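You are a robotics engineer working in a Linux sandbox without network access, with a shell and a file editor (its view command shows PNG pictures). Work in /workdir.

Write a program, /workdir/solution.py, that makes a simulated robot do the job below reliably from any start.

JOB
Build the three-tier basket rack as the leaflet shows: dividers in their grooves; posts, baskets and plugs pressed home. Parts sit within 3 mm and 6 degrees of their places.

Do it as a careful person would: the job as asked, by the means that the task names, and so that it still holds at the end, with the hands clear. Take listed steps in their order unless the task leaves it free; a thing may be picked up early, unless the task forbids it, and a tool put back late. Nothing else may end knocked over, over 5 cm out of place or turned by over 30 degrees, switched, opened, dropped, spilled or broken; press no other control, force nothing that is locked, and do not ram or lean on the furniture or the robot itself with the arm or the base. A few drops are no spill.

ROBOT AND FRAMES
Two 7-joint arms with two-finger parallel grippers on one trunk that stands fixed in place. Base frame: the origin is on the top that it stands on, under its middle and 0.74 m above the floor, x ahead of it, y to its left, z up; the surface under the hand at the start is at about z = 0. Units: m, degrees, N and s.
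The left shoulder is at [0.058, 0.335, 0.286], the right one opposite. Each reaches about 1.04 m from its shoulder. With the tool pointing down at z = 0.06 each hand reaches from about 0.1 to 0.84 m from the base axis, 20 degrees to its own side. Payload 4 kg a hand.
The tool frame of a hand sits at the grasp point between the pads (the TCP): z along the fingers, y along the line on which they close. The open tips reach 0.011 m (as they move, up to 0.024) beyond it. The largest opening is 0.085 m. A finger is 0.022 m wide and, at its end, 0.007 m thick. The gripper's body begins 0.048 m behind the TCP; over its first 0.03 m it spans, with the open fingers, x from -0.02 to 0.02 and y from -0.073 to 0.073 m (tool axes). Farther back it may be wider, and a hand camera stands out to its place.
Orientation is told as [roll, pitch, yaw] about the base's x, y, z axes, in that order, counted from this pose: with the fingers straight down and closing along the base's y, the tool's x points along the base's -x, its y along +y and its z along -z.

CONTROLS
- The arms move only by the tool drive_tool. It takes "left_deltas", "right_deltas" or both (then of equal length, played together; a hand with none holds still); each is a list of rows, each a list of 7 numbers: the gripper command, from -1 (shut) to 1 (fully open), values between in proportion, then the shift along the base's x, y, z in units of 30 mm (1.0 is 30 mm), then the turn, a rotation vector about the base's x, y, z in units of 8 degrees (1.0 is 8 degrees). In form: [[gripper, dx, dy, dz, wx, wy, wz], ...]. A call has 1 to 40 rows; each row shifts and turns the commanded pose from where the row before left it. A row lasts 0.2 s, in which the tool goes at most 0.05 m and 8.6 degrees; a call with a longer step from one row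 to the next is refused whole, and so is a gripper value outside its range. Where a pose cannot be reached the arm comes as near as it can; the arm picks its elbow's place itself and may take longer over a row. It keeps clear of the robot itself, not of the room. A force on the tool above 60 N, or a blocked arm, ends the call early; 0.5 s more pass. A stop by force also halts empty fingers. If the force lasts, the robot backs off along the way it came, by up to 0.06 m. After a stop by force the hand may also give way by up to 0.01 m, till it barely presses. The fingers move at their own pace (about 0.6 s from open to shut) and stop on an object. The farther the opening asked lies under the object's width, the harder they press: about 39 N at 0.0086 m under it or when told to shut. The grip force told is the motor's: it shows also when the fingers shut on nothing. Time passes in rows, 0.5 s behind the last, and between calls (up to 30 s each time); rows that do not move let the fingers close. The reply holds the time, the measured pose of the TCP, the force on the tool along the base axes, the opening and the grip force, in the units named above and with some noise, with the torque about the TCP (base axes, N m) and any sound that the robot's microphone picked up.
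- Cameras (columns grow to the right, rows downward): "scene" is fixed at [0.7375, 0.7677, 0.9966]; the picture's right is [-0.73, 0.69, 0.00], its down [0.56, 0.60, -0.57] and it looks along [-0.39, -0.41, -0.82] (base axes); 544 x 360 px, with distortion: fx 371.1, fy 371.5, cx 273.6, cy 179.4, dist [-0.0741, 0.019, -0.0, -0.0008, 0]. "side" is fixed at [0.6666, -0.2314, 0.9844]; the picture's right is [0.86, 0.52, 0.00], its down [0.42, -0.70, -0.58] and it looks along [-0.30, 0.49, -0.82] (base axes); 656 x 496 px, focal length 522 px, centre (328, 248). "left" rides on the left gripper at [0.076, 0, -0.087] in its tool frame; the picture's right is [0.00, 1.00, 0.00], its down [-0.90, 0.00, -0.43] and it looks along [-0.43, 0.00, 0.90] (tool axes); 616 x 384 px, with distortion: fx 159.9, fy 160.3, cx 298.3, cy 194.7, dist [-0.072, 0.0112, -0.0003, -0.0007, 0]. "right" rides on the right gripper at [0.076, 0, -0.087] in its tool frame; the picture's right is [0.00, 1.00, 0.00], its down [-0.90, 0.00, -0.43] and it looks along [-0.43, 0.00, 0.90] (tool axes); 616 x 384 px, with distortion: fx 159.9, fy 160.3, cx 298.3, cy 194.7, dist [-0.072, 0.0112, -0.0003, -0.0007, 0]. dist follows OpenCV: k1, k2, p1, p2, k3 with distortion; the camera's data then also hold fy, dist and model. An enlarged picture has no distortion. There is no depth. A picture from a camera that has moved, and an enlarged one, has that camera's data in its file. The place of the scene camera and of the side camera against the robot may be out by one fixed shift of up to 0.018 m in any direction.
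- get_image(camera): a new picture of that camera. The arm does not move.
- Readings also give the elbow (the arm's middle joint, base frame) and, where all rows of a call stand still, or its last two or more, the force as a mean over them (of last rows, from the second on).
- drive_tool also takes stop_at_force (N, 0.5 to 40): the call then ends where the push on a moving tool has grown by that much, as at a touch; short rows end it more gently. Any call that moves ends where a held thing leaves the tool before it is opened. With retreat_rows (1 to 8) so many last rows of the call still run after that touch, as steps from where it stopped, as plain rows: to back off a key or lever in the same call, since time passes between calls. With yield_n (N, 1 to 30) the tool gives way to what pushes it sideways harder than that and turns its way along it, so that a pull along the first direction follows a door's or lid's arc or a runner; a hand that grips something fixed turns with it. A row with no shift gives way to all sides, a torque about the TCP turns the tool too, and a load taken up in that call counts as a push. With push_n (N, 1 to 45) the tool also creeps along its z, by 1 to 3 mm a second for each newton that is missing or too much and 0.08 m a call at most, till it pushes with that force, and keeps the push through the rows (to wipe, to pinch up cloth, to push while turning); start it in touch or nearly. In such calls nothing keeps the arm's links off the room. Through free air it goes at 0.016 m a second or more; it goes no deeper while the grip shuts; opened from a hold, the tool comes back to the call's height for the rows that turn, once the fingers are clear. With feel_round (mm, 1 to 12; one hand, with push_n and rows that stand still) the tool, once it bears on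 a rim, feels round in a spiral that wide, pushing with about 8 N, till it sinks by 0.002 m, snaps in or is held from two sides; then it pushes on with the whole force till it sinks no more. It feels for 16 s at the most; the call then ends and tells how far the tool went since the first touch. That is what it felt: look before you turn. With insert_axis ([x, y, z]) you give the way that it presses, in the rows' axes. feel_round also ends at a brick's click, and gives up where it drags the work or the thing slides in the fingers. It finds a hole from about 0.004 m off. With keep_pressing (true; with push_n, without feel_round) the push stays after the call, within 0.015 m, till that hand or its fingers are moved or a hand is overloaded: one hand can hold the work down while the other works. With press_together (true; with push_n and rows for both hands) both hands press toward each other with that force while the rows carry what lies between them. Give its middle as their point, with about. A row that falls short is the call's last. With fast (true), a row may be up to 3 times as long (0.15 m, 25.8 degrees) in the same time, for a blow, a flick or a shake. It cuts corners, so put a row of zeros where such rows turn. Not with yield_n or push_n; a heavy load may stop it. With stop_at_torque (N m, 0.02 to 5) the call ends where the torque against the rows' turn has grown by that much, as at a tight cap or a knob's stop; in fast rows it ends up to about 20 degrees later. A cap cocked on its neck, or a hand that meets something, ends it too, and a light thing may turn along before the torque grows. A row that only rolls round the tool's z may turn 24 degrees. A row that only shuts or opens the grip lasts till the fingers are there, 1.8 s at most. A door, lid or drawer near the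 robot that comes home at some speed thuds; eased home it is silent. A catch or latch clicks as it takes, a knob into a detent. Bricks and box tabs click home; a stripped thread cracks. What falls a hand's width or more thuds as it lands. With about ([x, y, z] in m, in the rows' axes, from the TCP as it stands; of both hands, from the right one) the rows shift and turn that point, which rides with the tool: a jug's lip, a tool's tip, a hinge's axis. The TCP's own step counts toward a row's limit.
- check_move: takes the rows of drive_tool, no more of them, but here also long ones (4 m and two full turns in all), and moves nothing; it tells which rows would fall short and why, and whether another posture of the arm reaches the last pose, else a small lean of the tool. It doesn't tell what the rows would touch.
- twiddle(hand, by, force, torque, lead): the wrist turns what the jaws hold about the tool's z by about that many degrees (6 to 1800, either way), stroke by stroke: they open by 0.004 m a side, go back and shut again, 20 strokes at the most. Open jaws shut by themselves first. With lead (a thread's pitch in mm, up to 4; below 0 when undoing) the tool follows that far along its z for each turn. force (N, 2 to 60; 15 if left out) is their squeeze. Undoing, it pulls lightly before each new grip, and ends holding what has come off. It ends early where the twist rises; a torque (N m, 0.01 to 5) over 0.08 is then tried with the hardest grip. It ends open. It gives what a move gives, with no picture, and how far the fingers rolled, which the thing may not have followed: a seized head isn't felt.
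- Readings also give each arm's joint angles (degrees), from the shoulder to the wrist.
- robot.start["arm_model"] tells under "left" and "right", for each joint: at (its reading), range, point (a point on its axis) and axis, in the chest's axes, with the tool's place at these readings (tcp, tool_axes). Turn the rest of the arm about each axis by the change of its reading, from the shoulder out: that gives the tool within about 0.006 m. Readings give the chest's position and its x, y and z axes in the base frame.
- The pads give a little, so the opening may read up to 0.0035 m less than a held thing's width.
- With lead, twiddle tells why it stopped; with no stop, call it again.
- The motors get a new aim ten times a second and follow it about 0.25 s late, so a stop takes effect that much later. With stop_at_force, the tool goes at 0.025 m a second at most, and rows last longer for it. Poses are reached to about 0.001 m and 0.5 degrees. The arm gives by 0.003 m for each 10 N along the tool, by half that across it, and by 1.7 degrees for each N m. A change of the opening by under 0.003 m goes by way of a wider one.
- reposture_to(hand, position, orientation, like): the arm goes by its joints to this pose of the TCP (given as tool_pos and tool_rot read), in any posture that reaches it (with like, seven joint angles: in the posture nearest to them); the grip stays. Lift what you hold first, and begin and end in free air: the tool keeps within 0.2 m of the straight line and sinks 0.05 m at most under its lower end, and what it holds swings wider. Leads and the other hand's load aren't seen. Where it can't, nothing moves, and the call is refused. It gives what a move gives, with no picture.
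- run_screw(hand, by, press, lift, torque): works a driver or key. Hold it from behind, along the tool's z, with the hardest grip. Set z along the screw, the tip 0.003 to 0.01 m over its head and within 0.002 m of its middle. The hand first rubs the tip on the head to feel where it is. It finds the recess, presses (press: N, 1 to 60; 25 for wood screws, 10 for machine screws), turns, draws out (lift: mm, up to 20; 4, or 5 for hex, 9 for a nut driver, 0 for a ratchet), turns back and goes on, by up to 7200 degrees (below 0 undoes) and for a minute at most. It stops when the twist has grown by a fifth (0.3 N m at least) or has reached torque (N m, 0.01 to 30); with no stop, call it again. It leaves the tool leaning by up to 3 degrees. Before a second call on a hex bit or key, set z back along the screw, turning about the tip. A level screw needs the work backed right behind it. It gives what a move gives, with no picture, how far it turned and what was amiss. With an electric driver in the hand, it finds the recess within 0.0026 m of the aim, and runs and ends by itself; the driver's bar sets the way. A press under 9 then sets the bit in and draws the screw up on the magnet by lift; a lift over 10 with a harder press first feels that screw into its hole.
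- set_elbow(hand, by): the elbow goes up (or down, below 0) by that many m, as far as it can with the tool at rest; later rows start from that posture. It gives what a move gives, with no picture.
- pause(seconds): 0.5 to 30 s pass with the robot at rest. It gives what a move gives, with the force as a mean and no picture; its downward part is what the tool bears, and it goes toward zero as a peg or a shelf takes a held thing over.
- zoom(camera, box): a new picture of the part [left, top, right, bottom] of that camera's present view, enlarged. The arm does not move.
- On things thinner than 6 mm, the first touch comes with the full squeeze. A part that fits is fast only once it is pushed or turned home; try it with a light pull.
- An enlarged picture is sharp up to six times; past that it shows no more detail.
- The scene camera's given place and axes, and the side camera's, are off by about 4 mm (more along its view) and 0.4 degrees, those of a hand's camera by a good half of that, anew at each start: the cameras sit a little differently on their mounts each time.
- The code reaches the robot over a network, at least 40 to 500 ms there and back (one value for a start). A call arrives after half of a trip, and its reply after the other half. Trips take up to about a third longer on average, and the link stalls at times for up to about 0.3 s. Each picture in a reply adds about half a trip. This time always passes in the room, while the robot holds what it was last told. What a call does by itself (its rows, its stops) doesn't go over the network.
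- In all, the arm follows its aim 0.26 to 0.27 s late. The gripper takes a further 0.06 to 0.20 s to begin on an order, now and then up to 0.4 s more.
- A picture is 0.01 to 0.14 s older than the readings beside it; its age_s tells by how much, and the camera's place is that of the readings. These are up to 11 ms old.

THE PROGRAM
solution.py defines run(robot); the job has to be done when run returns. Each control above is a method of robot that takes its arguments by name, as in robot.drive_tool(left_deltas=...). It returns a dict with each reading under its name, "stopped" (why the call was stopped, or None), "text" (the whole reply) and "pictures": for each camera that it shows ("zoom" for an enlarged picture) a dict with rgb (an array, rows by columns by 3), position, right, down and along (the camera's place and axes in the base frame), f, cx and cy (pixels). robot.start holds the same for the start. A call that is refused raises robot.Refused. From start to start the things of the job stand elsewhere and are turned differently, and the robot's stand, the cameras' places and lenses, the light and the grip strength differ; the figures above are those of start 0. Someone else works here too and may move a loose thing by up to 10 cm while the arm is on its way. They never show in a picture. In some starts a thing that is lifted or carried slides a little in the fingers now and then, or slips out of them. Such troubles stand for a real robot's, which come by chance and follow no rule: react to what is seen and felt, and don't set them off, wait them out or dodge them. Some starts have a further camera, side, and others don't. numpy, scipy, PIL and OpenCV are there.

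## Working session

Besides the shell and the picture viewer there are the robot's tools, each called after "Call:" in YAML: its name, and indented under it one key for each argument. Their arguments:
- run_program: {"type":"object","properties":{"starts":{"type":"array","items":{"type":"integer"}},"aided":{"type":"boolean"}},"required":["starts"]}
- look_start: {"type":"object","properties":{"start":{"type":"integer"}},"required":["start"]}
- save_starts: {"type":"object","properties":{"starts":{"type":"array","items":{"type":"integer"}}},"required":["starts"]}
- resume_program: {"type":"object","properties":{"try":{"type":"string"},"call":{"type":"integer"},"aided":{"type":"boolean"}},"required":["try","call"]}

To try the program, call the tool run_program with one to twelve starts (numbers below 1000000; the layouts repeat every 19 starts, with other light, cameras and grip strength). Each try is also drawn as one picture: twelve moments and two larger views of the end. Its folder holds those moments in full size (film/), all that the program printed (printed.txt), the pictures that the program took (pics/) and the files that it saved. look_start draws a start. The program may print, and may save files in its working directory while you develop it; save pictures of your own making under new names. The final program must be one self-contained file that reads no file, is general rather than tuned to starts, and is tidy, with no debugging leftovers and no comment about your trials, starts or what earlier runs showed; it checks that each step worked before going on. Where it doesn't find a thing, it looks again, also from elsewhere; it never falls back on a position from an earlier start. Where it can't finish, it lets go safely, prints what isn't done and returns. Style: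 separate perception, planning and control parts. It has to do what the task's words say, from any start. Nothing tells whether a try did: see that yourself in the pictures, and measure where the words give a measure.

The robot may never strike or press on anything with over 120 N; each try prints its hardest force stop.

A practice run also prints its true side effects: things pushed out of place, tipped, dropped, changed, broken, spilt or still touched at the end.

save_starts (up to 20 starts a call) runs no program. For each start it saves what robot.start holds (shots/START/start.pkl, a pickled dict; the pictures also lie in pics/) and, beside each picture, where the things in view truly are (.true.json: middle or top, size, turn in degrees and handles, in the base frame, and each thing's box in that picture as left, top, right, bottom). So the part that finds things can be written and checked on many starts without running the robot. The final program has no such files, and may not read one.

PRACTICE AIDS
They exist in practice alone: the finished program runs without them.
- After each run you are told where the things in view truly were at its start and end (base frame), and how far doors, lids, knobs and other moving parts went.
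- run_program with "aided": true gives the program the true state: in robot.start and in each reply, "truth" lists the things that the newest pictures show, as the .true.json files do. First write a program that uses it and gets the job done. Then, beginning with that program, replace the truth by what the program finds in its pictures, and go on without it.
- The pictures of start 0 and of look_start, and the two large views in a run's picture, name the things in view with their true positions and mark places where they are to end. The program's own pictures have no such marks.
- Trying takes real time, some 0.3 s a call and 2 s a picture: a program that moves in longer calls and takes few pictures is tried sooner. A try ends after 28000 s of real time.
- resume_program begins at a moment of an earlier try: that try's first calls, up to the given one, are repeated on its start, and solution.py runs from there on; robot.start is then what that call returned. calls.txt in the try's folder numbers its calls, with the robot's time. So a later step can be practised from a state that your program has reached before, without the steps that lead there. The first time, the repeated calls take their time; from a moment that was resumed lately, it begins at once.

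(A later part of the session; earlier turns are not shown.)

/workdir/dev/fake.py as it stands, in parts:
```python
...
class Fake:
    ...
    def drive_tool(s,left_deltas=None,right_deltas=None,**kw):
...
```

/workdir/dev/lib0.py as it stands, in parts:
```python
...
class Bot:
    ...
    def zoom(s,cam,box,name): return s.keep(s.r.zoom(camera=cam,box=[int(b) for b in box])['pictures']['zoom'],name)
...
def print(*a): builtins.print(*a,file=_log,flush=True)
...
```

```bash
cd /workdir; dev/f 021_start42 195 225 | head -60; ls runs/021_start42 | head -20; cat dev/off.py
```

```text
#195 t=1172.5 l drive g=-0.47 d=[-33.9 -33.4 2.2] -> [0.2782, 0.3787, 0.1459] [0.7, -24.4, 179.3] F[-0.8, -0.1, 0.3] w=0.0229 
PRINT divider on the blue basket: the divider slipped from the fingers
 TRUE grey divider [0.355, 0.387, 0.013] yaw 71.0 tilt 90
 @search divider 0.85@[354, 384, 12] 0.55@[329, 384, 12] 0.54@[379, 384, 12] 0.38@[304, 398, 12] (21.9s)
 @pin_down divider 0.64 [355.7 361.4 13.6] [92.5 -0.2 -0.3] mid [355.8 385.8 14.6] lean 92 from [354. 384. 12.] lean 91 (8.9s)
 @find divider [355.7 361.4 13.6] [92.5 -0.2 -0.3] (31.9s)
 @choose_grasp ===== divider [0.3557 0.3614 0.0136] left hold 2.00 passing=True cost 2.24 (1.0s)
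#210 t=1233.8 l drive g=0.18 d=[ 0.5 2.6 -63.8] stop=6 -> [0.4009, 0.391, 0.0444] [-2.6, 0.1, 179.6] F[0.5, -0.3, -0.5] w=0.0499 
#211 t=1235.3 l drive g=0.18 d=[ 0. 0.5 -12. ] stop=2.5 -> [0.401, 0.3914, 0.0343] [-2.5, 0.1, 179.6] F[-0.8, 0.1, 0.5] w=0.0499 STOP
#214 t=1240.5 l drive g=0.18 d=[-0. -3.1 71.9] -> [0.4008, 0.3887, 0.1066] [-2.3, 0.5, 179.4] F[1.0, 0.0, -0.3] w=0.05 
PRINT divider on the blue basket: the divider was missed: the fingers shut at 0 mm
 TRUE grey divider [0.357, 0.396, 0.013] yaw 92.0 tilt 90
 @search divider 0.86@[357, 395, 14] 0.58@[332, 394, 13] 0.55@[382, 396, 13] 0.45@[306, 407, 12] 0.36@[407, 409, 13] 0.36@[281, 393, 12] (24.8s)
 @pin_down divider 0.63 [358.4 370.6 15. ] [89.7 0.1 1.6] mid [357.8 395.1 14.9] lean 90 from [357. 395. 14.] lean 90 (7.3s)
 @find divider [358.4 370.6 15. ] [89.7 0.1 1.6] (33.2s)
 @choose_grasp ===== divider [0.3584 0.3706 0.015 ] left hold 2.00 passing=True cost 5.16 (1.1s)
c0003.pkl
c0003.png
c0005.pkl
c0005.png
c0009.pkl
c0009.png
c0011.pkl
c0011.png
c0014.pkl
c0014.png
c0016.pkl
c0016.png
c0020.pkl
c0020.png
c0022.pkl
c0022.png
c0024.pkl
c0024.png
c0027.pkl
c0027.png
"""offline helpers"""
import glob,os,pickle,sys,time
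exec(''.join(open(f).read() for f in sorted(glob.glob('/workdir/src/*.py'))))
sys.path.insert(0,'/workdir/tmp'); from mont import mont
np.set_printoptions(suppress=True,precision=4,linewidth=170)
def load(path,mounts=None):
    p=pickle.load(open(path+'.pkl','rb'))
    if p.get('rgb') is None: p['rgb']=cv2.imread(path+'.png')[:,:,::-1].copy()
    cam=p.get('camera') or p.get('hand')
    v=View(p,mounts[cam] if mounts and cam in mounts else np.zeros(6)); v.raw=p; v.name=os.path.basename(path); v.cam=cam; return v
def draw(v,pts,col=(255,0,0),im=None,s=2,px=False):
    if im is None: im=cv2.resize(v.rgb[:,:,::-1],None,fx=s,fy=s,interpolation=cv2.INTER_CUBIC)
    for u in (pts if px else v.project(pts)).reshape(-1,2):
        if np.abs(u).max()<5000: cv2.circle(im,(int((u[0]+.5)*s),int((u[1]+.5)*s)),1,col[::-1],-1)
    return im
def ps(P): return f'{(P[:3,3]*1000).round(1)} {Rotation.from_matrix(P[:3,:3]).as_euler("xyz",degrees=True).round(2)}'
def tool(v,h=None):
    R=v.raw['readings']; h=h or v.cam; r,p,y=R[h+'_tool_rot']; return tool_pose(R[h+'_tool_pos'],y,p,r),R[h+'_grip_width']
def views(run,tags=None):
    out=[]
    for d in sorted(glob.glob('/workdir/runs/'+run)):
        mp=[f for f in (d+'/mounts2.pk',d+'/mounts.pk') if os.path.exists(f)]; M=pickle.load(open(mp[0],'rb')) if mp else None
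        for f in sorted(glob.glob(d+'/c*.pkl')):
            if tags and pickle.load(open(f,'rb'))['tag'] not in tags: continue
            v=load(f[:-4],M); v.path=f[:-4]; v.tag=v.raw['tag']; v.run=d.split('start')[-1]; v.truth=v.raw['readings'].get('truth') or []
            for h in HANDS:
                T,w=tool(v,h)
                for c in hand_screens(w):
                    if h==v.cam: v.hide(transform(T,c))
            out.append(v)
    return out
def tpose(t):
    k=[k for k in HEIGHT if k in t['name']][0]; return level_pose(np.array(t['centre'])+(0,0,HEIGHT[k]/2),t['yaw']-90*(k=='divider'))
def show(v,kind,P,im=None,col=(255,0,0),s=2,n=200): return draw(v,outline(v,kind,P,n)[:,0],col,im,s)
def cropto(v,im,pts,s=2,size=(380,380),label=''):
    u=v.project(pts)*s; c=(u.min(0)+u.max(0))/2; h=max(np.ptp(u,axis=0).max()*0.6,40)
    A=np.array([[size[0]/2/h,0,size[0]/2-c[0]*size[0]/2/h],[0,size[0]/2/h,size[1]/2-c[1]*size[0]/2/h]]); o=cv2.warpAffine(im,A,size); cv2.putText(o,label,(4,14),0,0.45,(0,0,255),1); return o
def sheet(ims,cols=4):
    ims=list(ims)
    while len(ims)%cols: ims.append(ims[0]*0)
    cv2.imwrite('/workdir/tmp/m.png',np.vstack([np.hstack(ims[i:i+cols]) for i in range(0,len(ims),cols)]))
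```

```bash
cd /workdir; for r in runs/0*; do [ -f $r/log.txt ] && awk -v r=$r '/@choose_grasp ===== divider.*passing=True/{c=$0; n=14} n>0{n--; if($0 ~ /stop=2.5/){s=$0; getline; print r, "|", substr(s,1,200), "\n     NEXT", substr($0,1,200); n=0}}' $r/log.txt; done | sed 's/STOP:stopped.*/STOP/; s/ T\[[^]]*\]//; s/  */ /g' | cut -c1-190 | tail -50
```

```text
runs/016_start13 | #364 t=1499.9 l drive g=0.18 d=[ 0. -0.6 -12. ] stop=2.5 -> [0.1788, 0.3088, 0.1867] [3.1, -20.6, -179.8] F[-0.6, 0.6, 2.0] w=0.0496 STOP
 NEXT #365 t=1501.5 l drive g=-1.00 d=[0. 0. 0.] -> [0.1805, 0.3093, 0.1896] [3.4, -20.4, -180.0] F[0.6, 0.4, 7.2] w=0.0 
runs/016_start13 | #453 t=2200.4 l drive g=0.18 d=[ 0. -0.4 -12. ] stop=2.5 -> [0.2571, 0.308, 0.1584] [2.0, -20.9, -179.3] F[0.1, 0.1, -0.8] w=0.0506 STOP
 NEXT #454 t=2202.1 l drive g=-1.00 d=[0. 0. 0.] -> [0.2571, 0.3079, 0.1584] [2.1, -20.9, -179.4] F[0.2, -0.1, 0.3] w=0.036 
runs/016_start13 | #624 t=2703.3 l drive g=0.18 d=[ -0. -0. -12.] stop=2.5 -> [0.4321, 0.6678, 0.0462] [0.0, -0.3, 179.7] F[0.0, -0.2, -0.5] w=0.0503 
 NEXT #625 t=2704.5 l drive g=-1.00 d=[0. 0. 0.] -> [0.4321, 0.6678, 0.0464] [0.0, -0.3, 179.7] F[0.4, 0.5, -0.7] w=0.0362 
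runs/016_start13 | #645 t=2807.3 l drive g=0.18 d=[ -0. -0. -12.] stop=2.5 -> [0.4316, 0.6675, 0.0461] [-0.2, -0.2, 179.5] F[0.8, 0.4, -0.2] w=0.0509 
 NEXT #646 t=2809.0 l drive g=-1.00 d=[0. 0. 0.] -> [0.4318, 0.6676, 0.0463] [-0.2, -0.2, 179.5] F[0.4, -0.8, -1.1] w=0.0364 
runs/016_start6 | #333 t=1592.8 l drive g=0.18 d=[ -0. 0.1 -12. ] stop=2.5 -> [0.4411, 0.5582, 0.0473] [-0.4, -0.2, -178.6] F[0.2, -0.2, 0.3] w=0.0504 
 NEXT #334 t=1594.8 l drive g=-1.00 d=[0. 0. 0.] -> [0.4411, 0.558, 0.0473] [-0.4, -0.2, -178.6] F[0.5, -0.4, -0.3] w=0.0362 
runs/016_start7 | #116 t=397.8 l drive g=0.18 d=[ -0.2 -0.9 -12. ] stop=2.5 -> [0.3989, 0.4113, 0.0352] [4.2, -1.9, 169.5] F[0.8, -0.6, 0.8] w=0.0503 STOP
 NEXT #117 t=399.0 l drive g=-1.00 d=[0. 0. 0.] -> [0.3998, 0.4129, 0.0374] [3.7, -1.5, 169.2] F[0.5, 1.1, 4.3] w=0.0359 
runs/016_start8 | #310 t=891.2 l drive g=0.18 d=[ 0. 0. -12.] stop=2.5 -> [0.3905, 0.297, 0.0345] [-0.3, 1.3, 146.2] F[-0.1, 0.3, 0.1] w=0.0499 
 NEXT #311 t=892.2 l drive g=-1.00 d=[0. 0. 0.] -> [0.391, 0.2967, 0.036] [-0.3, 1.2, 146.0] F[-1.2, 0.1, 2.9] w=0.036 
runs/016_start8 | #511 t=1474.8 l drive g=0.18 d=[ 0. -0.1 -12. ] stop=2.5 -> [0.4068, 0.3245, 0.0341] [0.3, 1.1, -180.0] F[0.7, -0.3, -0.1] w=0.051 
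 NEXT #512 t=1476.5 l drive g=-1.00 d=[0. 0. 0.] -> [0.4075, 0.3245, 0.0355] [0.3, 1.1, -179.9] F[0.1, 0.6, 5.4] w=0.0363 
runs/021_start40 | #103 t=393.6 l drive g=0.18 d=[ -0.2 0.8 -12. ] stop=2.5 -> [0.408, 0.3176, 0.0371] [-4.1, -13.9, -167.8] F[-0.5, 1.0, 0.2] w=0.0501 STOP
 NEXT #104 t=395.1 l drive g=-1.00 d=[0. 0. 0.] -> [0.4084, 0.3174, 0.0382] [-3.8, -13.8, -168.0] F[0.9, -1.7, 3.1] w=0.0365 
runs/021_start42 | #211 t=1235.3 l drive g=0.18 d=[ 0. 0.5 -12. ] stop=2.5 -> [0.401, 0.3914, 0.0343] [-2.5, 0.1, 179.6] F[-0.8, 0.1, 0.5] w=0.0499 STOP
 NEXT #212 t=1236.7 l drive g=-1.00 d=[0. 0. 0.] -> [0.4023, 0.3907, 0.0378] [-2.3, 0.4, 179.4] F[1.2, -3.1, 7.7] w=0.0 
runs/021_start42 | #228 t=1311.8 l drive g=0.18 d=[ 0. -0.1 -12. ] stop=2.5 -> [0.4025, 0.403, 0.0331] [-0.1, 0.3, 1.5] F[0.0, -0.4, 0.7] w=0.05 STOP
 NEXT #229 t=1313.2 l drive g=-1.00 d=[0. 0. 0.] -> [0.4044, 0.4043, 0.038] [-0.1, -0.3, 1.6] F[-0.7, 1.8, 10.9] w=0.0 
runs/021_start42 | #244 t=1383.6 l drive g=0.18 d=[ 0. -0.1 -12. ] stop=2.5 -> [0.4031, 0.3984, 0.0333] [0.7, 0.1, -179.6] F[-0.5, 0.9, 0.4] w=0.051 STOP
 NEXT #245 t=1384.8 l drive g=-1.00 d=[0. 0. 0.] -> [0.4041, 0.3998, 0.0379] [0.4, 0.3, -179.5] F[-0.7, 2.0, 10.0] w=0.0 
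runs/021_start42 | #260 t=1457.3 l drive g=0.18 d=[ 0. 0. -12.] stop=2.5 -> [0.4028, 0.3915, 0.0329] [0.1, -0.3, -2.4] F[0.0, 0.3, 0.0] w=0.05 
 NEXT #261 t=1458.7 l drive g=-1.00 d=[0. 0. 0.] -> [0.4044, 0.3908, 0.0378] [0.3, -0.4, -2.4] F[-0.9, -1.9, 13.2] w=0.0002 
runs/021_start42 | #276 t=1529.9 l drive g=0.18 d=[ 0.1 0.6 -12. ] stop=2.5 -> [0.4024, 0.3886, 0.0344] [-2.8, 0.1, 175.3] F[-0.3, -0.1, -0.5] w=0.0499 STOP
 NEXT #277 t=1531.3 l drive g=-1.00 d=[0. 0. 0.] -> [0.404, 0.3871, 0.0381] [-3.0, 0.0, 175.1] F[0.0, -3.3, 9.4] w=0.0 
runs/021_start42 | #292 t=1598.2 l drive g=0.18 d=[ -0. -0.1 -12. ] stop=2.5 -> [0.3183, 0.4029, 0.0356] [0.5, -21.9, 174.9] F[-0.6, 0.8, 0.4] w=0.0502 STOP
 NEXT #293 t=1599.3 l drive g=-1.00 d=[0. 0. 0.] -> [0.3194, 0.4043, 0.0375] [0.3, -22.0, 175.1] F[-0.5, 2.4, 7.2] w=0.0358 
runs/021_start44 | #86 t=260.5 l drive g=0.18 d=[ 0.1 -0.1 -12. ] stop=2.5 -> [0.3463, 0.3761, 0.0356] [0.6, -21.8, -123.8] F[-0.5, 0.0, 0.7] w=0.0502 STOP
 NEXT #87 t=261.7 l drive g=-1.00 d=[0. 0. 0.] -> [0.3459, 0.3767, 0.0377] [0.2, -21.7, -123.5] F[-2.0, 1.1, 6.6] w=0.0357 
runs/021_start47 | #101 t=360.4 l drive g=0.18 d=[ -0. -0.1 -12. ] stop=2.5 -> [0.4718, 0.3797, 0.0327] [0.3, -0.5, 172.9] F[-0.3, 1.0, 0.2] w=0.0502 STOP
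 NEXT #102 t=361.7 l drive g=-1.00 d=[0. 0. 0.] -> [0.4723, 0.3796, 0.0348] [0.7, -0.6, 173.3] F[0.8, -0.8, 3.9] w=0.0362 
runs/021_start47 | #159 t=532.7 l drive g=0.18 d=[ 0. 0. -12.] stop=2.5 -> [0.3773, 0.4195, 0.0333] [0.0, 1.1, 128.3] F[-0.3, 0.3, -0.3] w=0.0499 
 NEXT #160 t=534.3 l drive g=-1.00 d=[0. 0. 0.] -> [0.3775, 0.4198, 0.0351] [0.0, 1.0, 128.3] F[-0.1, -0.6, 5.0] w=0.0361 
runs/021_start47 | #176 t=605.5 l drive g=0.18 d=[ -0. 0.1 -12. ] stop=2.5 -> [0.4005, 0.3051, 0.0422] [-0.2, -21.6, -142.6] F[0.8, 0.9, 1.1] w=0.0503 STOP
 NEXT #177 t=607.1 l drive g=-1.00 d=[0. 0. 0.] -> [0.4005, 0.305, 0.0422] [-0.2, -21.5, -142.6] F[0.3, -0.2, 0.3] w=0.0 
runs/021_start47 | #193 t=669.9 l drive g=0.18 d=[ -0.3 0.4 -12. ] stop=2.5 -> [0.3955, 0.3017, 0.0367] [-2.6, 23.5, -143.6] F[0.6, -0.8, -0.2] w=0.0506 STOP
 NEXT #194 t=671.5 l drive g=-1.00 d=[0. 0. 0.] -> [0.3967, 0.3002, 0.0401] [-2.0, 23.7, -143.5] F[-1.1, -1.1, 9.8] w=0.0 
runs/021_start47 | #365 t=1821.6 l drive g=0.18 d=[ -0. -0.1 -12. ] stop=2.5 -> [0.3343, 0.5229, 0.0328] [0.2, 0.0, 179.6] F[0.1, 0.1, 0.2] w=0.0498 STOP
 NEXT #366 t=1823.3 l drive g=-1.00 d=[0. 0. 0.] -> [0.3353, 0.5249, 0.038] [0.3, 0.4, 179.8] F[-0.8, 0.8, 11.9] w=0.0 
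runs/022_start55 | #322 t=723.8 l drive g=0.18 d=[ -0.1 4.2 -11.2] stop=2.5 -> [0.4375, 0.5279, 0.044] [20.4, -0.8, 1.7] F[-1.3, -0.1, -0.3] w=0.05 
 NEXT #323 t=725.6 l drive g=-1.00 d=[0. 0. 0.] -> [0.4375, 0.5278, 0.0443] [20.3, -0.8, 1.7] F[-0.7, -0.2, -1.0] w=0.0366 
runs/022_start55 | #342 t=794.1 l drive g=0.18 d=[ -0.2 4.1 -11.3] stop=2.5 -> [0.4349, 0.5286, 0.0425] [19.8, -0.9, 2.5] F[-0.4, 0.2, -0.2] w=0.0503 
 NEXT #343 t=795.7 l drive g=-1.00 d=[0. 0. 0.] -> [0.4353, 0.5284, 0.0426] [19.9, -0.9, 2.5] F[0.5, -0.6, -0.2] w=0.0359 
runs/022_start55 | #363 t=865.6 l drive g=0.18 d=[ -0.2 4.2 -11.3] stop=2.5 -> [0.4355, 0.5284, 0.0429] [20.4, -1.2, 2.9] F[-0.6, -0.3, -0.2] w=0.0504 
 NEXT #364 t=867.4 l drive g=-1.00 d=[0. 0. 0.] -> [0.4355, 0.5283, 0.043] [20.3, -1.2, 2.9] F[-0.4, 0.2, 0.1] w=0.036 
runs/022_start55 | #383 t=937.9 l drive g=0.18 d=[ -0.2 4.1 -11.3] stop=2.5 -> [0.4359, 0.5292, 0.043] [20.1, -1.3, 2.9] F[1.5, 1.1, 1.0] w=0.0509 
 NEXT #384 t=939.7 l drive g=-1.00 d=[0. 0. 0.] -> [0.4359, 0.5291, 0.0432] [20.1, -1.3, 2.8] F[0.7, 0.7, 1.4] w=0.0365 
```

```bash
cd /workdir; sed -n 208,214p runs/021_start42/calls.txt | cut -c1-150; cat > solution.py <<'E'
import numpy as np
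def run(robot):
    def d(g,s,n=1,**k):
        return robot.drive_tool(left_deltas=[[g,*(np.array(s)/0.03/n).tolist(),0,0,0]]*n,**k)
    def show(t,r): print(t,np.round(r['left_tool_pos'],4),r['left_tool_rot'],r['left_contact_force'],r['left_grip_width'])
    for back in (0.0,0.0016,0.0,0.0008,0.0022,0.003,0.0016,'push',0.0,'push'):
        d(0.18,(0,0,0)); d(0.18,(0,0,0.008))
        r=d(0.18,(0,0,-0.016),4,stop_at_force=2.5); show(f'touch {back}',r)
        if back=='push':
            r=robot.drive_tool(left_deltas=[[g,0,0,0,0,0,0] for g in (0.18,0.1,0.0,-0.1,-0.2,-0.3,-0.5,-1,-1)],push_n=1.5)
        else:
            if back: show('   back',d(0.18,(0,0,back)))
            r=d(-1,(0,0,0))
        show('   shut',r)
    d(0.18,(0,0,0)); d(0.18,(0,0,0.04),2)
E
```

```text
208 1229.1 s reposture_to
209 1230.0 s reposture_to
210 1233.8 s drive_tool
211 1235.3 s drive_tool
212 1236.7 s drive_tool
213 1238.3 s drive_tool
214 1240.5 s drive_tool
```

Call:
resume_program:
  try: "021_start42"
  call: 211

```text
start 42: the program ran to its end; ended at 1292 s after 47 calls; force stops 0; side effects: none; picture: runs/023_start42/film.png
truly, at the start (base frame, m): grey divider middle [0.385, 0.55, 0.037], turned 90.0 degrees; grey divider middle [0.385, 0.595, 0.037], turned 90.0 degrees; grey divider middle [0.385, 0.64, 0.037], turned 90.0 degrees; grey divider middle [0.385, 0.685, 0.037], turned 90.0 degrees; pink basket middle [0.218, -0.12, 0.036], turned 107.0 degrees; yellow basket middle [0.218, 0.605, 0.036], turned 90.0 degrees; short post middle [0.415, -0.105, 0.067], turned 90.0 degrees; short post middle [0.415, -0.059, 0.067], turned 90.0 degrees; short post middle [0.415, -0.013, 0.067], turned 90.0 degrees; short post middle [0.415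, 0.033, 0.067], turned 90.0 degrees; short post middle [0.35, -0.105, 0.067], turned 90.0 degrees; short post middle [0.35, -0.059, 0.067], turned 90.0 degrees; short post middle [0.35, -0.013, 0.067], turned 90.0 degrees; short post middle [0.35, 0.033, 0.067], turned 90.0 degrees; domed plug middle [0.349, 0.227, 0.024], turned 164.0 degrees; domed plug middle [0.397, 0.314, 0.024], turned -44.0 degrees
truly, at the end (base frame, m): grey divider middle [0.356, 0.429, 0.013], turned 101.0 degrees; grey divider middle [0.349, 0.369, 0.013], turned 99.0 degrees; grey divider middle [0.22, 0.259, 0.052], turned 90.0 degrees; grey divider middle [0.385, 0.685, 0.037], turned 90.0 degrees; pink basket middle [0.218, -0.12, 0.036], turned 107.0 degrees; yellow basket middle [0.218, 0.605, 0.036], turned 90.0 degrees; short post middle [0.415, -0.105, 0.067], turned 90.0 degrees; short post middle [0.415, -0.059, 0.067], turned 90.0 degrees; short post middle [0.415, -0.013, 0.067], turned 90.0 degrees; short post middle [0.415, 0.033, 0.067], turned 90.0 degrees; short post middle [0.35, -0.105, 0.067], turned 90.0 degrees; short post middle [0.35, -0.059, 0.067], turned 90.0 degrees; short post middle [0.35, -0.013, 0.067], turned 90.0 degrees; short post middle [0.35, 0.033, 0.067], turned 90.0 degrees; domed plug middle [0.349, 0.227, 0.024], turned 164.0 degrees; domed plug middle [0.454, 0.313, 0.022], turned -131.0 degrees
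touch 0.0 [0.401  0.391  0.0363] [-2.2, 0.2, 179.6] [-0.4, 0.1, 0.8] 0.0499
   shut [0.4012 0.3914 0.0362] [-2.5, -0.1, 179.6] [-0.6, 0.8, 0.3] 0.0
touch 0.0016 [0.4014 0.3918 0.0363] [-2.4, 0.0, 179.6] [1.0, 0.9, 1.6] 0.0509
   back [0.4006 0.3914 0.0377] [-2.5, 0.0, 179.6] [0.2, 0.1, -0.2] 0.0509
   shut [0.4009 0.3915 0.038 ] [-2.5, 0.0, 179.6] [0.4, -0.9, 0.4] 0.036
touch 0.0 [0.401  0.3914 0.0364] [-2.5, 0.0, 179.6] [-0.2, 0.4, 1.4] 0.0498
   shut [0.4021 0.3917 0.0382] [-2.3, 0.1, 179.5] [0.6, -1.7, 4.1] 0.0
touch 0.0008 [0.4006 0.392  0.0364] [-2.3, 0.0, 179.6] [0.1, 0.7, 0.7] 0.0503
   back [0.4005 0.3915 0.0374] [-2.3, 0.0, 179.5] [-0.7, -0.3, -0.2] 0.0503
   shut [0.4007 0.3917 0.0383] [-2.3, 0.0, 179.5] [-0.8, -0.9, 2.8] 0.0001
touch 0.0022 [0.4011 0.3921 0.0363] [-2.4, 0.0, 179.6] [0.3, 0.4, 1.8] 0.0503
   back [0.401  0.3919 0.0384] [-2.4, 0.0, 179.5] [0.1, -0.6, 0.4] 0.0503
   shut [0.4011 0.3919 0.0384] [-2.4, 0.0, 179.6] [0.6, 0.4, 0.7] 0.0002
touch 0.003 [0.4011 0.3919 0.0364] [-2.4, 0.0, 179.6] [0.0, 1.2, 0.7] 0.0504
   back [0.4002 0.3916 0.0389] [-2.4, 0.0, 179.6] [0.0, 0.9, 0.3] 0.0504
   shut [0.401  0.392  0.0394] [-2.4, 0.0, 179.6] [-0.2, 0.4, -0.2] 0.0002
touch 0.0016 [0.4012 0.3915 0.0361] [-2.4, 0.0, 179.6] [0.4, 0.1, 1.6] 0.0501
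   back [0.4006 0.3913 0.0373] [-2.4, 0.0, 179.6] [-0.2, -0.6, -0.3] 0.0501
   shut [0.4009 0.3914 0.0384] [-2.5, 0.1, 179.5] [0.7, 0.0, 0.5] 0.0
touch push [0.4012 0.3919 0.0365] [-2.4, 0.1, 179.6] [-0.1, 0.7, 0.9] 0.0504
   shut [0.4006 0.3918 0.0381] [-2.3, 0.2, 179.7] [0.5, 0.0, 1.2] 0.0
touch 0.0 [0.4013 0.3925 0.0365] [-2.2, 0.2, 179.7] [-0.5, 0.4, 0.9] 0.0499
   shut [0.4017 0.3915 0.0382] [-2.3, 0.0, 179.5] [0.3, -1.5, 5.3] 0.0
touch push [0.401  0.3919 0.0361] [-2.3, -0.1, 179.6] [0.3, 0.1, 1.0] 0.0503
   shut [0.401  0.3917 0.0385] [-2.4, 0.4, 179.5] [-0.4, -0.5, 0.3] 0.0002
```

```bash
cd /workdir; dev/f 021_start47 160 200 | head -40; echo; dev/f 021_start47 350 385 | head -30
```

```text
#161 t=538.7 l drive g=-1.00 d=[-0.1 -0. 72. ] stop=12 -> [0.3773, 0.4198, 0.1052] [0.0, 1.1, 128.3] F[-0.6, -0.4, -0.9] w=0.0361 
 @plan_offer [376.1 157.8 266.3] [-134.7 -6.2 177. ] (2.8s)
PRINT divider on the blue basket: the divider slipped from the fingers
 TRUE grey divider [0.358, 0.281, 0.013] yaw 109.0 tilt 90
 TRUE domed plug [0.299, 0.355, 0.022] yaw -20.0 tilt 90
 @search divider 0.85@[358, 281, 12] 0.54@[338, 266, 13] 0.52@[378, 297, 14] 0.39@[318, 251, 13] 0.35@[398, 312, 13] (19.2s)
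 @pin_down divider 0.64 [343.4 301.6 14.8] [ 89.6 0.2 -142.9] mid [358.2 282. 14.6] lean 90 from [358. 281. 12.] lean 90 (8.5s)
 @find divider [343.4 301.6 14.8] [ 89.6 0.2 -142.9] (28.8s)
 @choose_grasp ===== divider [0.3434 0.3016 0.0148] left hold 3.47 passing=True cost 7.28 (1.6s)
#175 t=604.1 l drive g=0.18 d=[ -0.1 0.3 -63.9] stop=6 -> [0.4006, 0.3048, 0.0467] [-0.3, -21.6, -142.6] F[1.0, 0.4, -0.2] w=0.0507 
#176 t=605.5 l drive g=0.18 d=[ -0. 0.1 -12. ] stop=2.5 -> [0.4005, 0.3051, 0.0422] [-0.2, -21.6, -142.6] F[0.8, 0.9, 1.1] w=0.0503 STOP
#179 t=610.7 l drive g=0.18 d=[ 0.3 -0.4 72. ] -> [0.4007, 0.3046, 0.115] [-0.2, -21.5, -142.6] F[0.6, -0.1, 0.0] w=0.0506 
PRINT divider on the blue basket: the divider was missed: the fingers shut at 0 mm
 @search divider 0.83@[358, 282, 14] 0.52@[338, 266, 13] 0.52@[378, 296, 13] 0.33@[398, 311, 12] (19.2s)
 @pin_down divider 0.65 [343.5 301.4 16.3] [ 87.8 1.5 -142.8] mid [358.4 282. 15.4] lean 88 from [358. 282. 14.] lean 90 (8.6s)
 @find divider [343.5 301.4 16.3] [ 87.8 1.5 -142.8] (28.8s)
 @choose_grasp ===== divider [0.3435 0.3014 0.0163] left hold 3.47 passing=True cost 7.65 (1.9s)
#192 t=668.3 l drive g=0.18 d=[ -1.3 2.2 -63.7] stop=6 -> [0.3963, 0.3004, 0.0482] [-2.6, 23.5, -143.6] F[-0.4, -0.2, -0.3] w=0.0506 
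#193 t=669.9 l drive g=0.18 d=[ -0.3 0.4 -12. ] stop=2.5 -> [0.3955, 0.3017, 0.0367] [-2.6, 23.5, -143.6] F[0.6, -0.8, -0.2] w=0.0506 STOP
#196 t=675.7 l drive g=0.18 d=[ 1.7 -2.2 71.9] -> [0.3976, 0.2985, 0.1093] [-2.6, 23.7, -143.6] F[0.7, -0.7, -0.1] w=0.0501 
PRINT divider on the blue basket: the divider was missed: the fingers shut at 0 mm
 TRUE grey divider [0.352, 0.287, 0.013] yaw 113.0 tilt 90
 @search divider 0.82@[352, 288, 14] 0.52@[371, 304, 13] 0.50@[334, 270, 13] 0.35@[316, 253, 13] (17.8s)

PRINT divider on the blue basket: the divider slipped from the fingers
 TRUE grey divider [0.379, 0.515, 0.013] yaw 104.0 tilt 90
 @search divider 0.83@[379, 515, 13] 0.54@[403, 515, 11] 0.51@[353, 515, 12] 0.38@[429, 528, 13] (13.4s)
 @pin_down divider 0.62 [379. 491.2 15. ] [89.5 -0. -0.3] mid [379.1 515.7 14.8] lean 90 from [379. 515. 13.] lean 90 (9.5s)
 @find divider [379. 491.2 15. ] [89.5 -0. -0.3] (24.2s)
 @choose_grasp ===== divider [0.379 0.4912 0.015 ] left hold 2.00 passing=True cost 2.86 (1.4s)
#364 t=1820.0 l drive g=0.18 d=[ -0. -0.4 -63.4] stop=6 -> [0.3342, 0.5227, 0.0441] [0.3, 0.0, 179.6] F[-0.5, 0.3, 0.0] w=0.0498 
#365 t=1821.6 l drive g=0.18 d=[ -0. -0.1 -12. ] stop=2.5 -> [0.3343, 0.5229, 0.0328] [0.2, 0.0, 179.6] F[0.1, 0.1, 0.2] w=0.0498 STOP
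#368 t=1827.6 l drive g=0.18 d=[ 0. 0.6 72. ] -> [0.3344, 0.5246, 0.1051] [0.5, 0.1, 179.9] F[0.5, 0.0, -0.2] w=0.05 
PRINT divider on the blue basket: the divider was missed: the fingers shut at 0 mm
PRINT Stopped: time cap.
PRINT Not done: the divider on the blue basket.
PRINT Not done: the post on the blue basket.
PRINT Not done: the post on the blue basket.
PRINT Not done: the post on the blue basket.
PRINT Not done: the post on the blue basket.
PRINT Not done: the pink basket on the blue basket.
PRINT Not done: the divider on the pink basket.
PRINT Not done: the post on the pink basket.
PRINT Not done: the post on the pink basket.
PRINT Not done: the post on the pink basket.
PRINT Not done: the post on the pink basket.
PRINT Not done: the yellow basket on the pink basket.
PRINT Not done: the divider on the yellow basket.
PRINT Not done: the plug on the yellow basket.
PRINT Not done: the plug on the yellow basket.
PRINT Not done: the plug on the yellow basket.
PRINT Not done: the plug on the yellow basket.
```

```bash
cd /workdir; cat > solution.py <<'E'
import numpy as np, cv2
def run(robot):
    ims=[]
    def d(g,s,n=1,**k):
        return robot.drive_tool(left_deltas=[[g,*(np.array(s)/0.03/n).tolist(),0,0,0]]*n,**k)
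    def show(t,r,pic=True):
        print(t,np.round(r['left_tool_pos'],4),r['left_tool_rot'],r['left_contact_force'],r['left_grip_width'])
        if pic: ims.append(cv2.resize(robot.zoom(camera='left',box=[198,150,398,275])['pictures']['zoom']['rgb'][:,:,::-1],(480,300)))
    show('start',d(0.18,(0,0,0),3))
    for g in (0.05,-0.1,-0.25,-1): show(f'g {g}',d(g,(0,0,0),3))
    show('open',d(0.18,(0,0,0),3))
    cv2.imwrite('m.png',np.vstack([np.hstack(ims[:3]),np.hstack(ims[3:])]))
    d(0.18,(0,0,0.04),2)
E
```

```text
(no output)
```

Call:
resume_program:
  try: "021_start42"
  call: 211

```text
start 42: the program ran to its end; ended at 1244 s after 13 calls; force stops 0; side effects: none; picture: runs/024_start42/film.png
truly, at the start (base frame, m): grey divider middle [0.385, 0.55, 0.037], turned 90.0 degrees; grey divider middle [0.385, 0.595, 0.037], turned 90.0 degrees; grey divider middle [0.385, 0.64, 0.037], turned 90.0 degrees; grey divider middle [0.385, 0.685, 0.037], turned 90.0 degrees; pink basket middle [0.218, -0.12, 0.036], turned 107.0 degrees; yellow basket middle [0.218, 0.605, 0.036], turned 90.0 degrees; short post middle [0.415, -0.105, 0.067], turned 90.0 degrees; short post middle [0.415, -0.059, 0.067], turned 90.0 degrees; short post middle [0.415, -0.013, 0.067], turned 90.0 degrees; short post middle [0.415, 0.033, 0.067], turned 90.0 degrees; short post middle [0.35, -0.105, 0.067], turned 90.0 degrees; short post middle [0.35, -0.059, 0.067], turned 90.0 degrees; short post middle [0.35, -0.013, 0.067], turned 90.0 degrees; short post middle [0.35, 0.033, 0.067], turned 90.0 degrees; domed plug middle [0.349, 0.227, 0.024], turned 164.0 degrees; domed plug middle [0.397, 0.314, 0.024], turned -44.0 degrees
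truly, at the end (base frame, m): grey divider middle [0.329, 0.407, 0.069], turned 90.0 degrees; grey divider middle [0.354, 0.322, 0.013], turned 107.0 degrees; grey divider middle [0.22, 0.259, 0.052], turned 90.0 degrees; grey divider middle [0.385, 0.685, 0.037], turned 90.0 degrees; pink basket middle [0.218, -0.12, 0.036], turned 107.0 degrees; yellow basket middle [0.218, 0.605, 0.036], turned 90.0 degrees; short post middle [0.415, -0.105, 0.067], turned 90.0 degrees; short post middle [0.415, -0.059, 0.067], turned 90.0 degrees; short post middle [0.415, -0.013, 0.067], turned 90.0 degrees; short post middle [0.415, 0.033, 0.067], turned 90.0 degrees; short post middle [0.35, -0.105, 0.067], turned 90.0 degrees; short post middle [0.35, -0.059, 0.067], turned 90.0 degrees; short post middle [0.35, -0.013, 0.067], turned 90.0 degrees; short post middle [0.35, 0.033, 0.067], turned 90.0 degrees; domed plug middle [0.349, 0.227, 0.024], turned 164.0 degrees; domed plug middle [0.454, 0.313, 0.022], turned -131.0 degrees
start [0.4011 0.3914 0.0364] [-2.2, 0.2, 179.6] [-0.1, -0.5, 0.7] 0.0499
g 0.05 [0.401  0.3914 0.0364] [-2.2, 0.2, 179.6] [-0.2, 0.6, 0.3] 0.0447
g -0.1 [0.401  0.3913 0.0363] [-2.2, 0.2, 179.6] [0.3, 0.4, 0.8] 0.038
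g -0.25 [0.401  0.3914 0.0363] [-2.2, 0.2, 179.6] [-0.1, 0.1, 0.8] 0.0317
g -1 [0.4009 0.3914 0.0362] [-2.2, 0.2, 179.6] [0.9, 0.4, -1.1] 0.0
open [0.4008 0.3917 0.0363] [-2.2, 0.2, 179.7] [0.7, 0.7, -0.5] 0.0499
```

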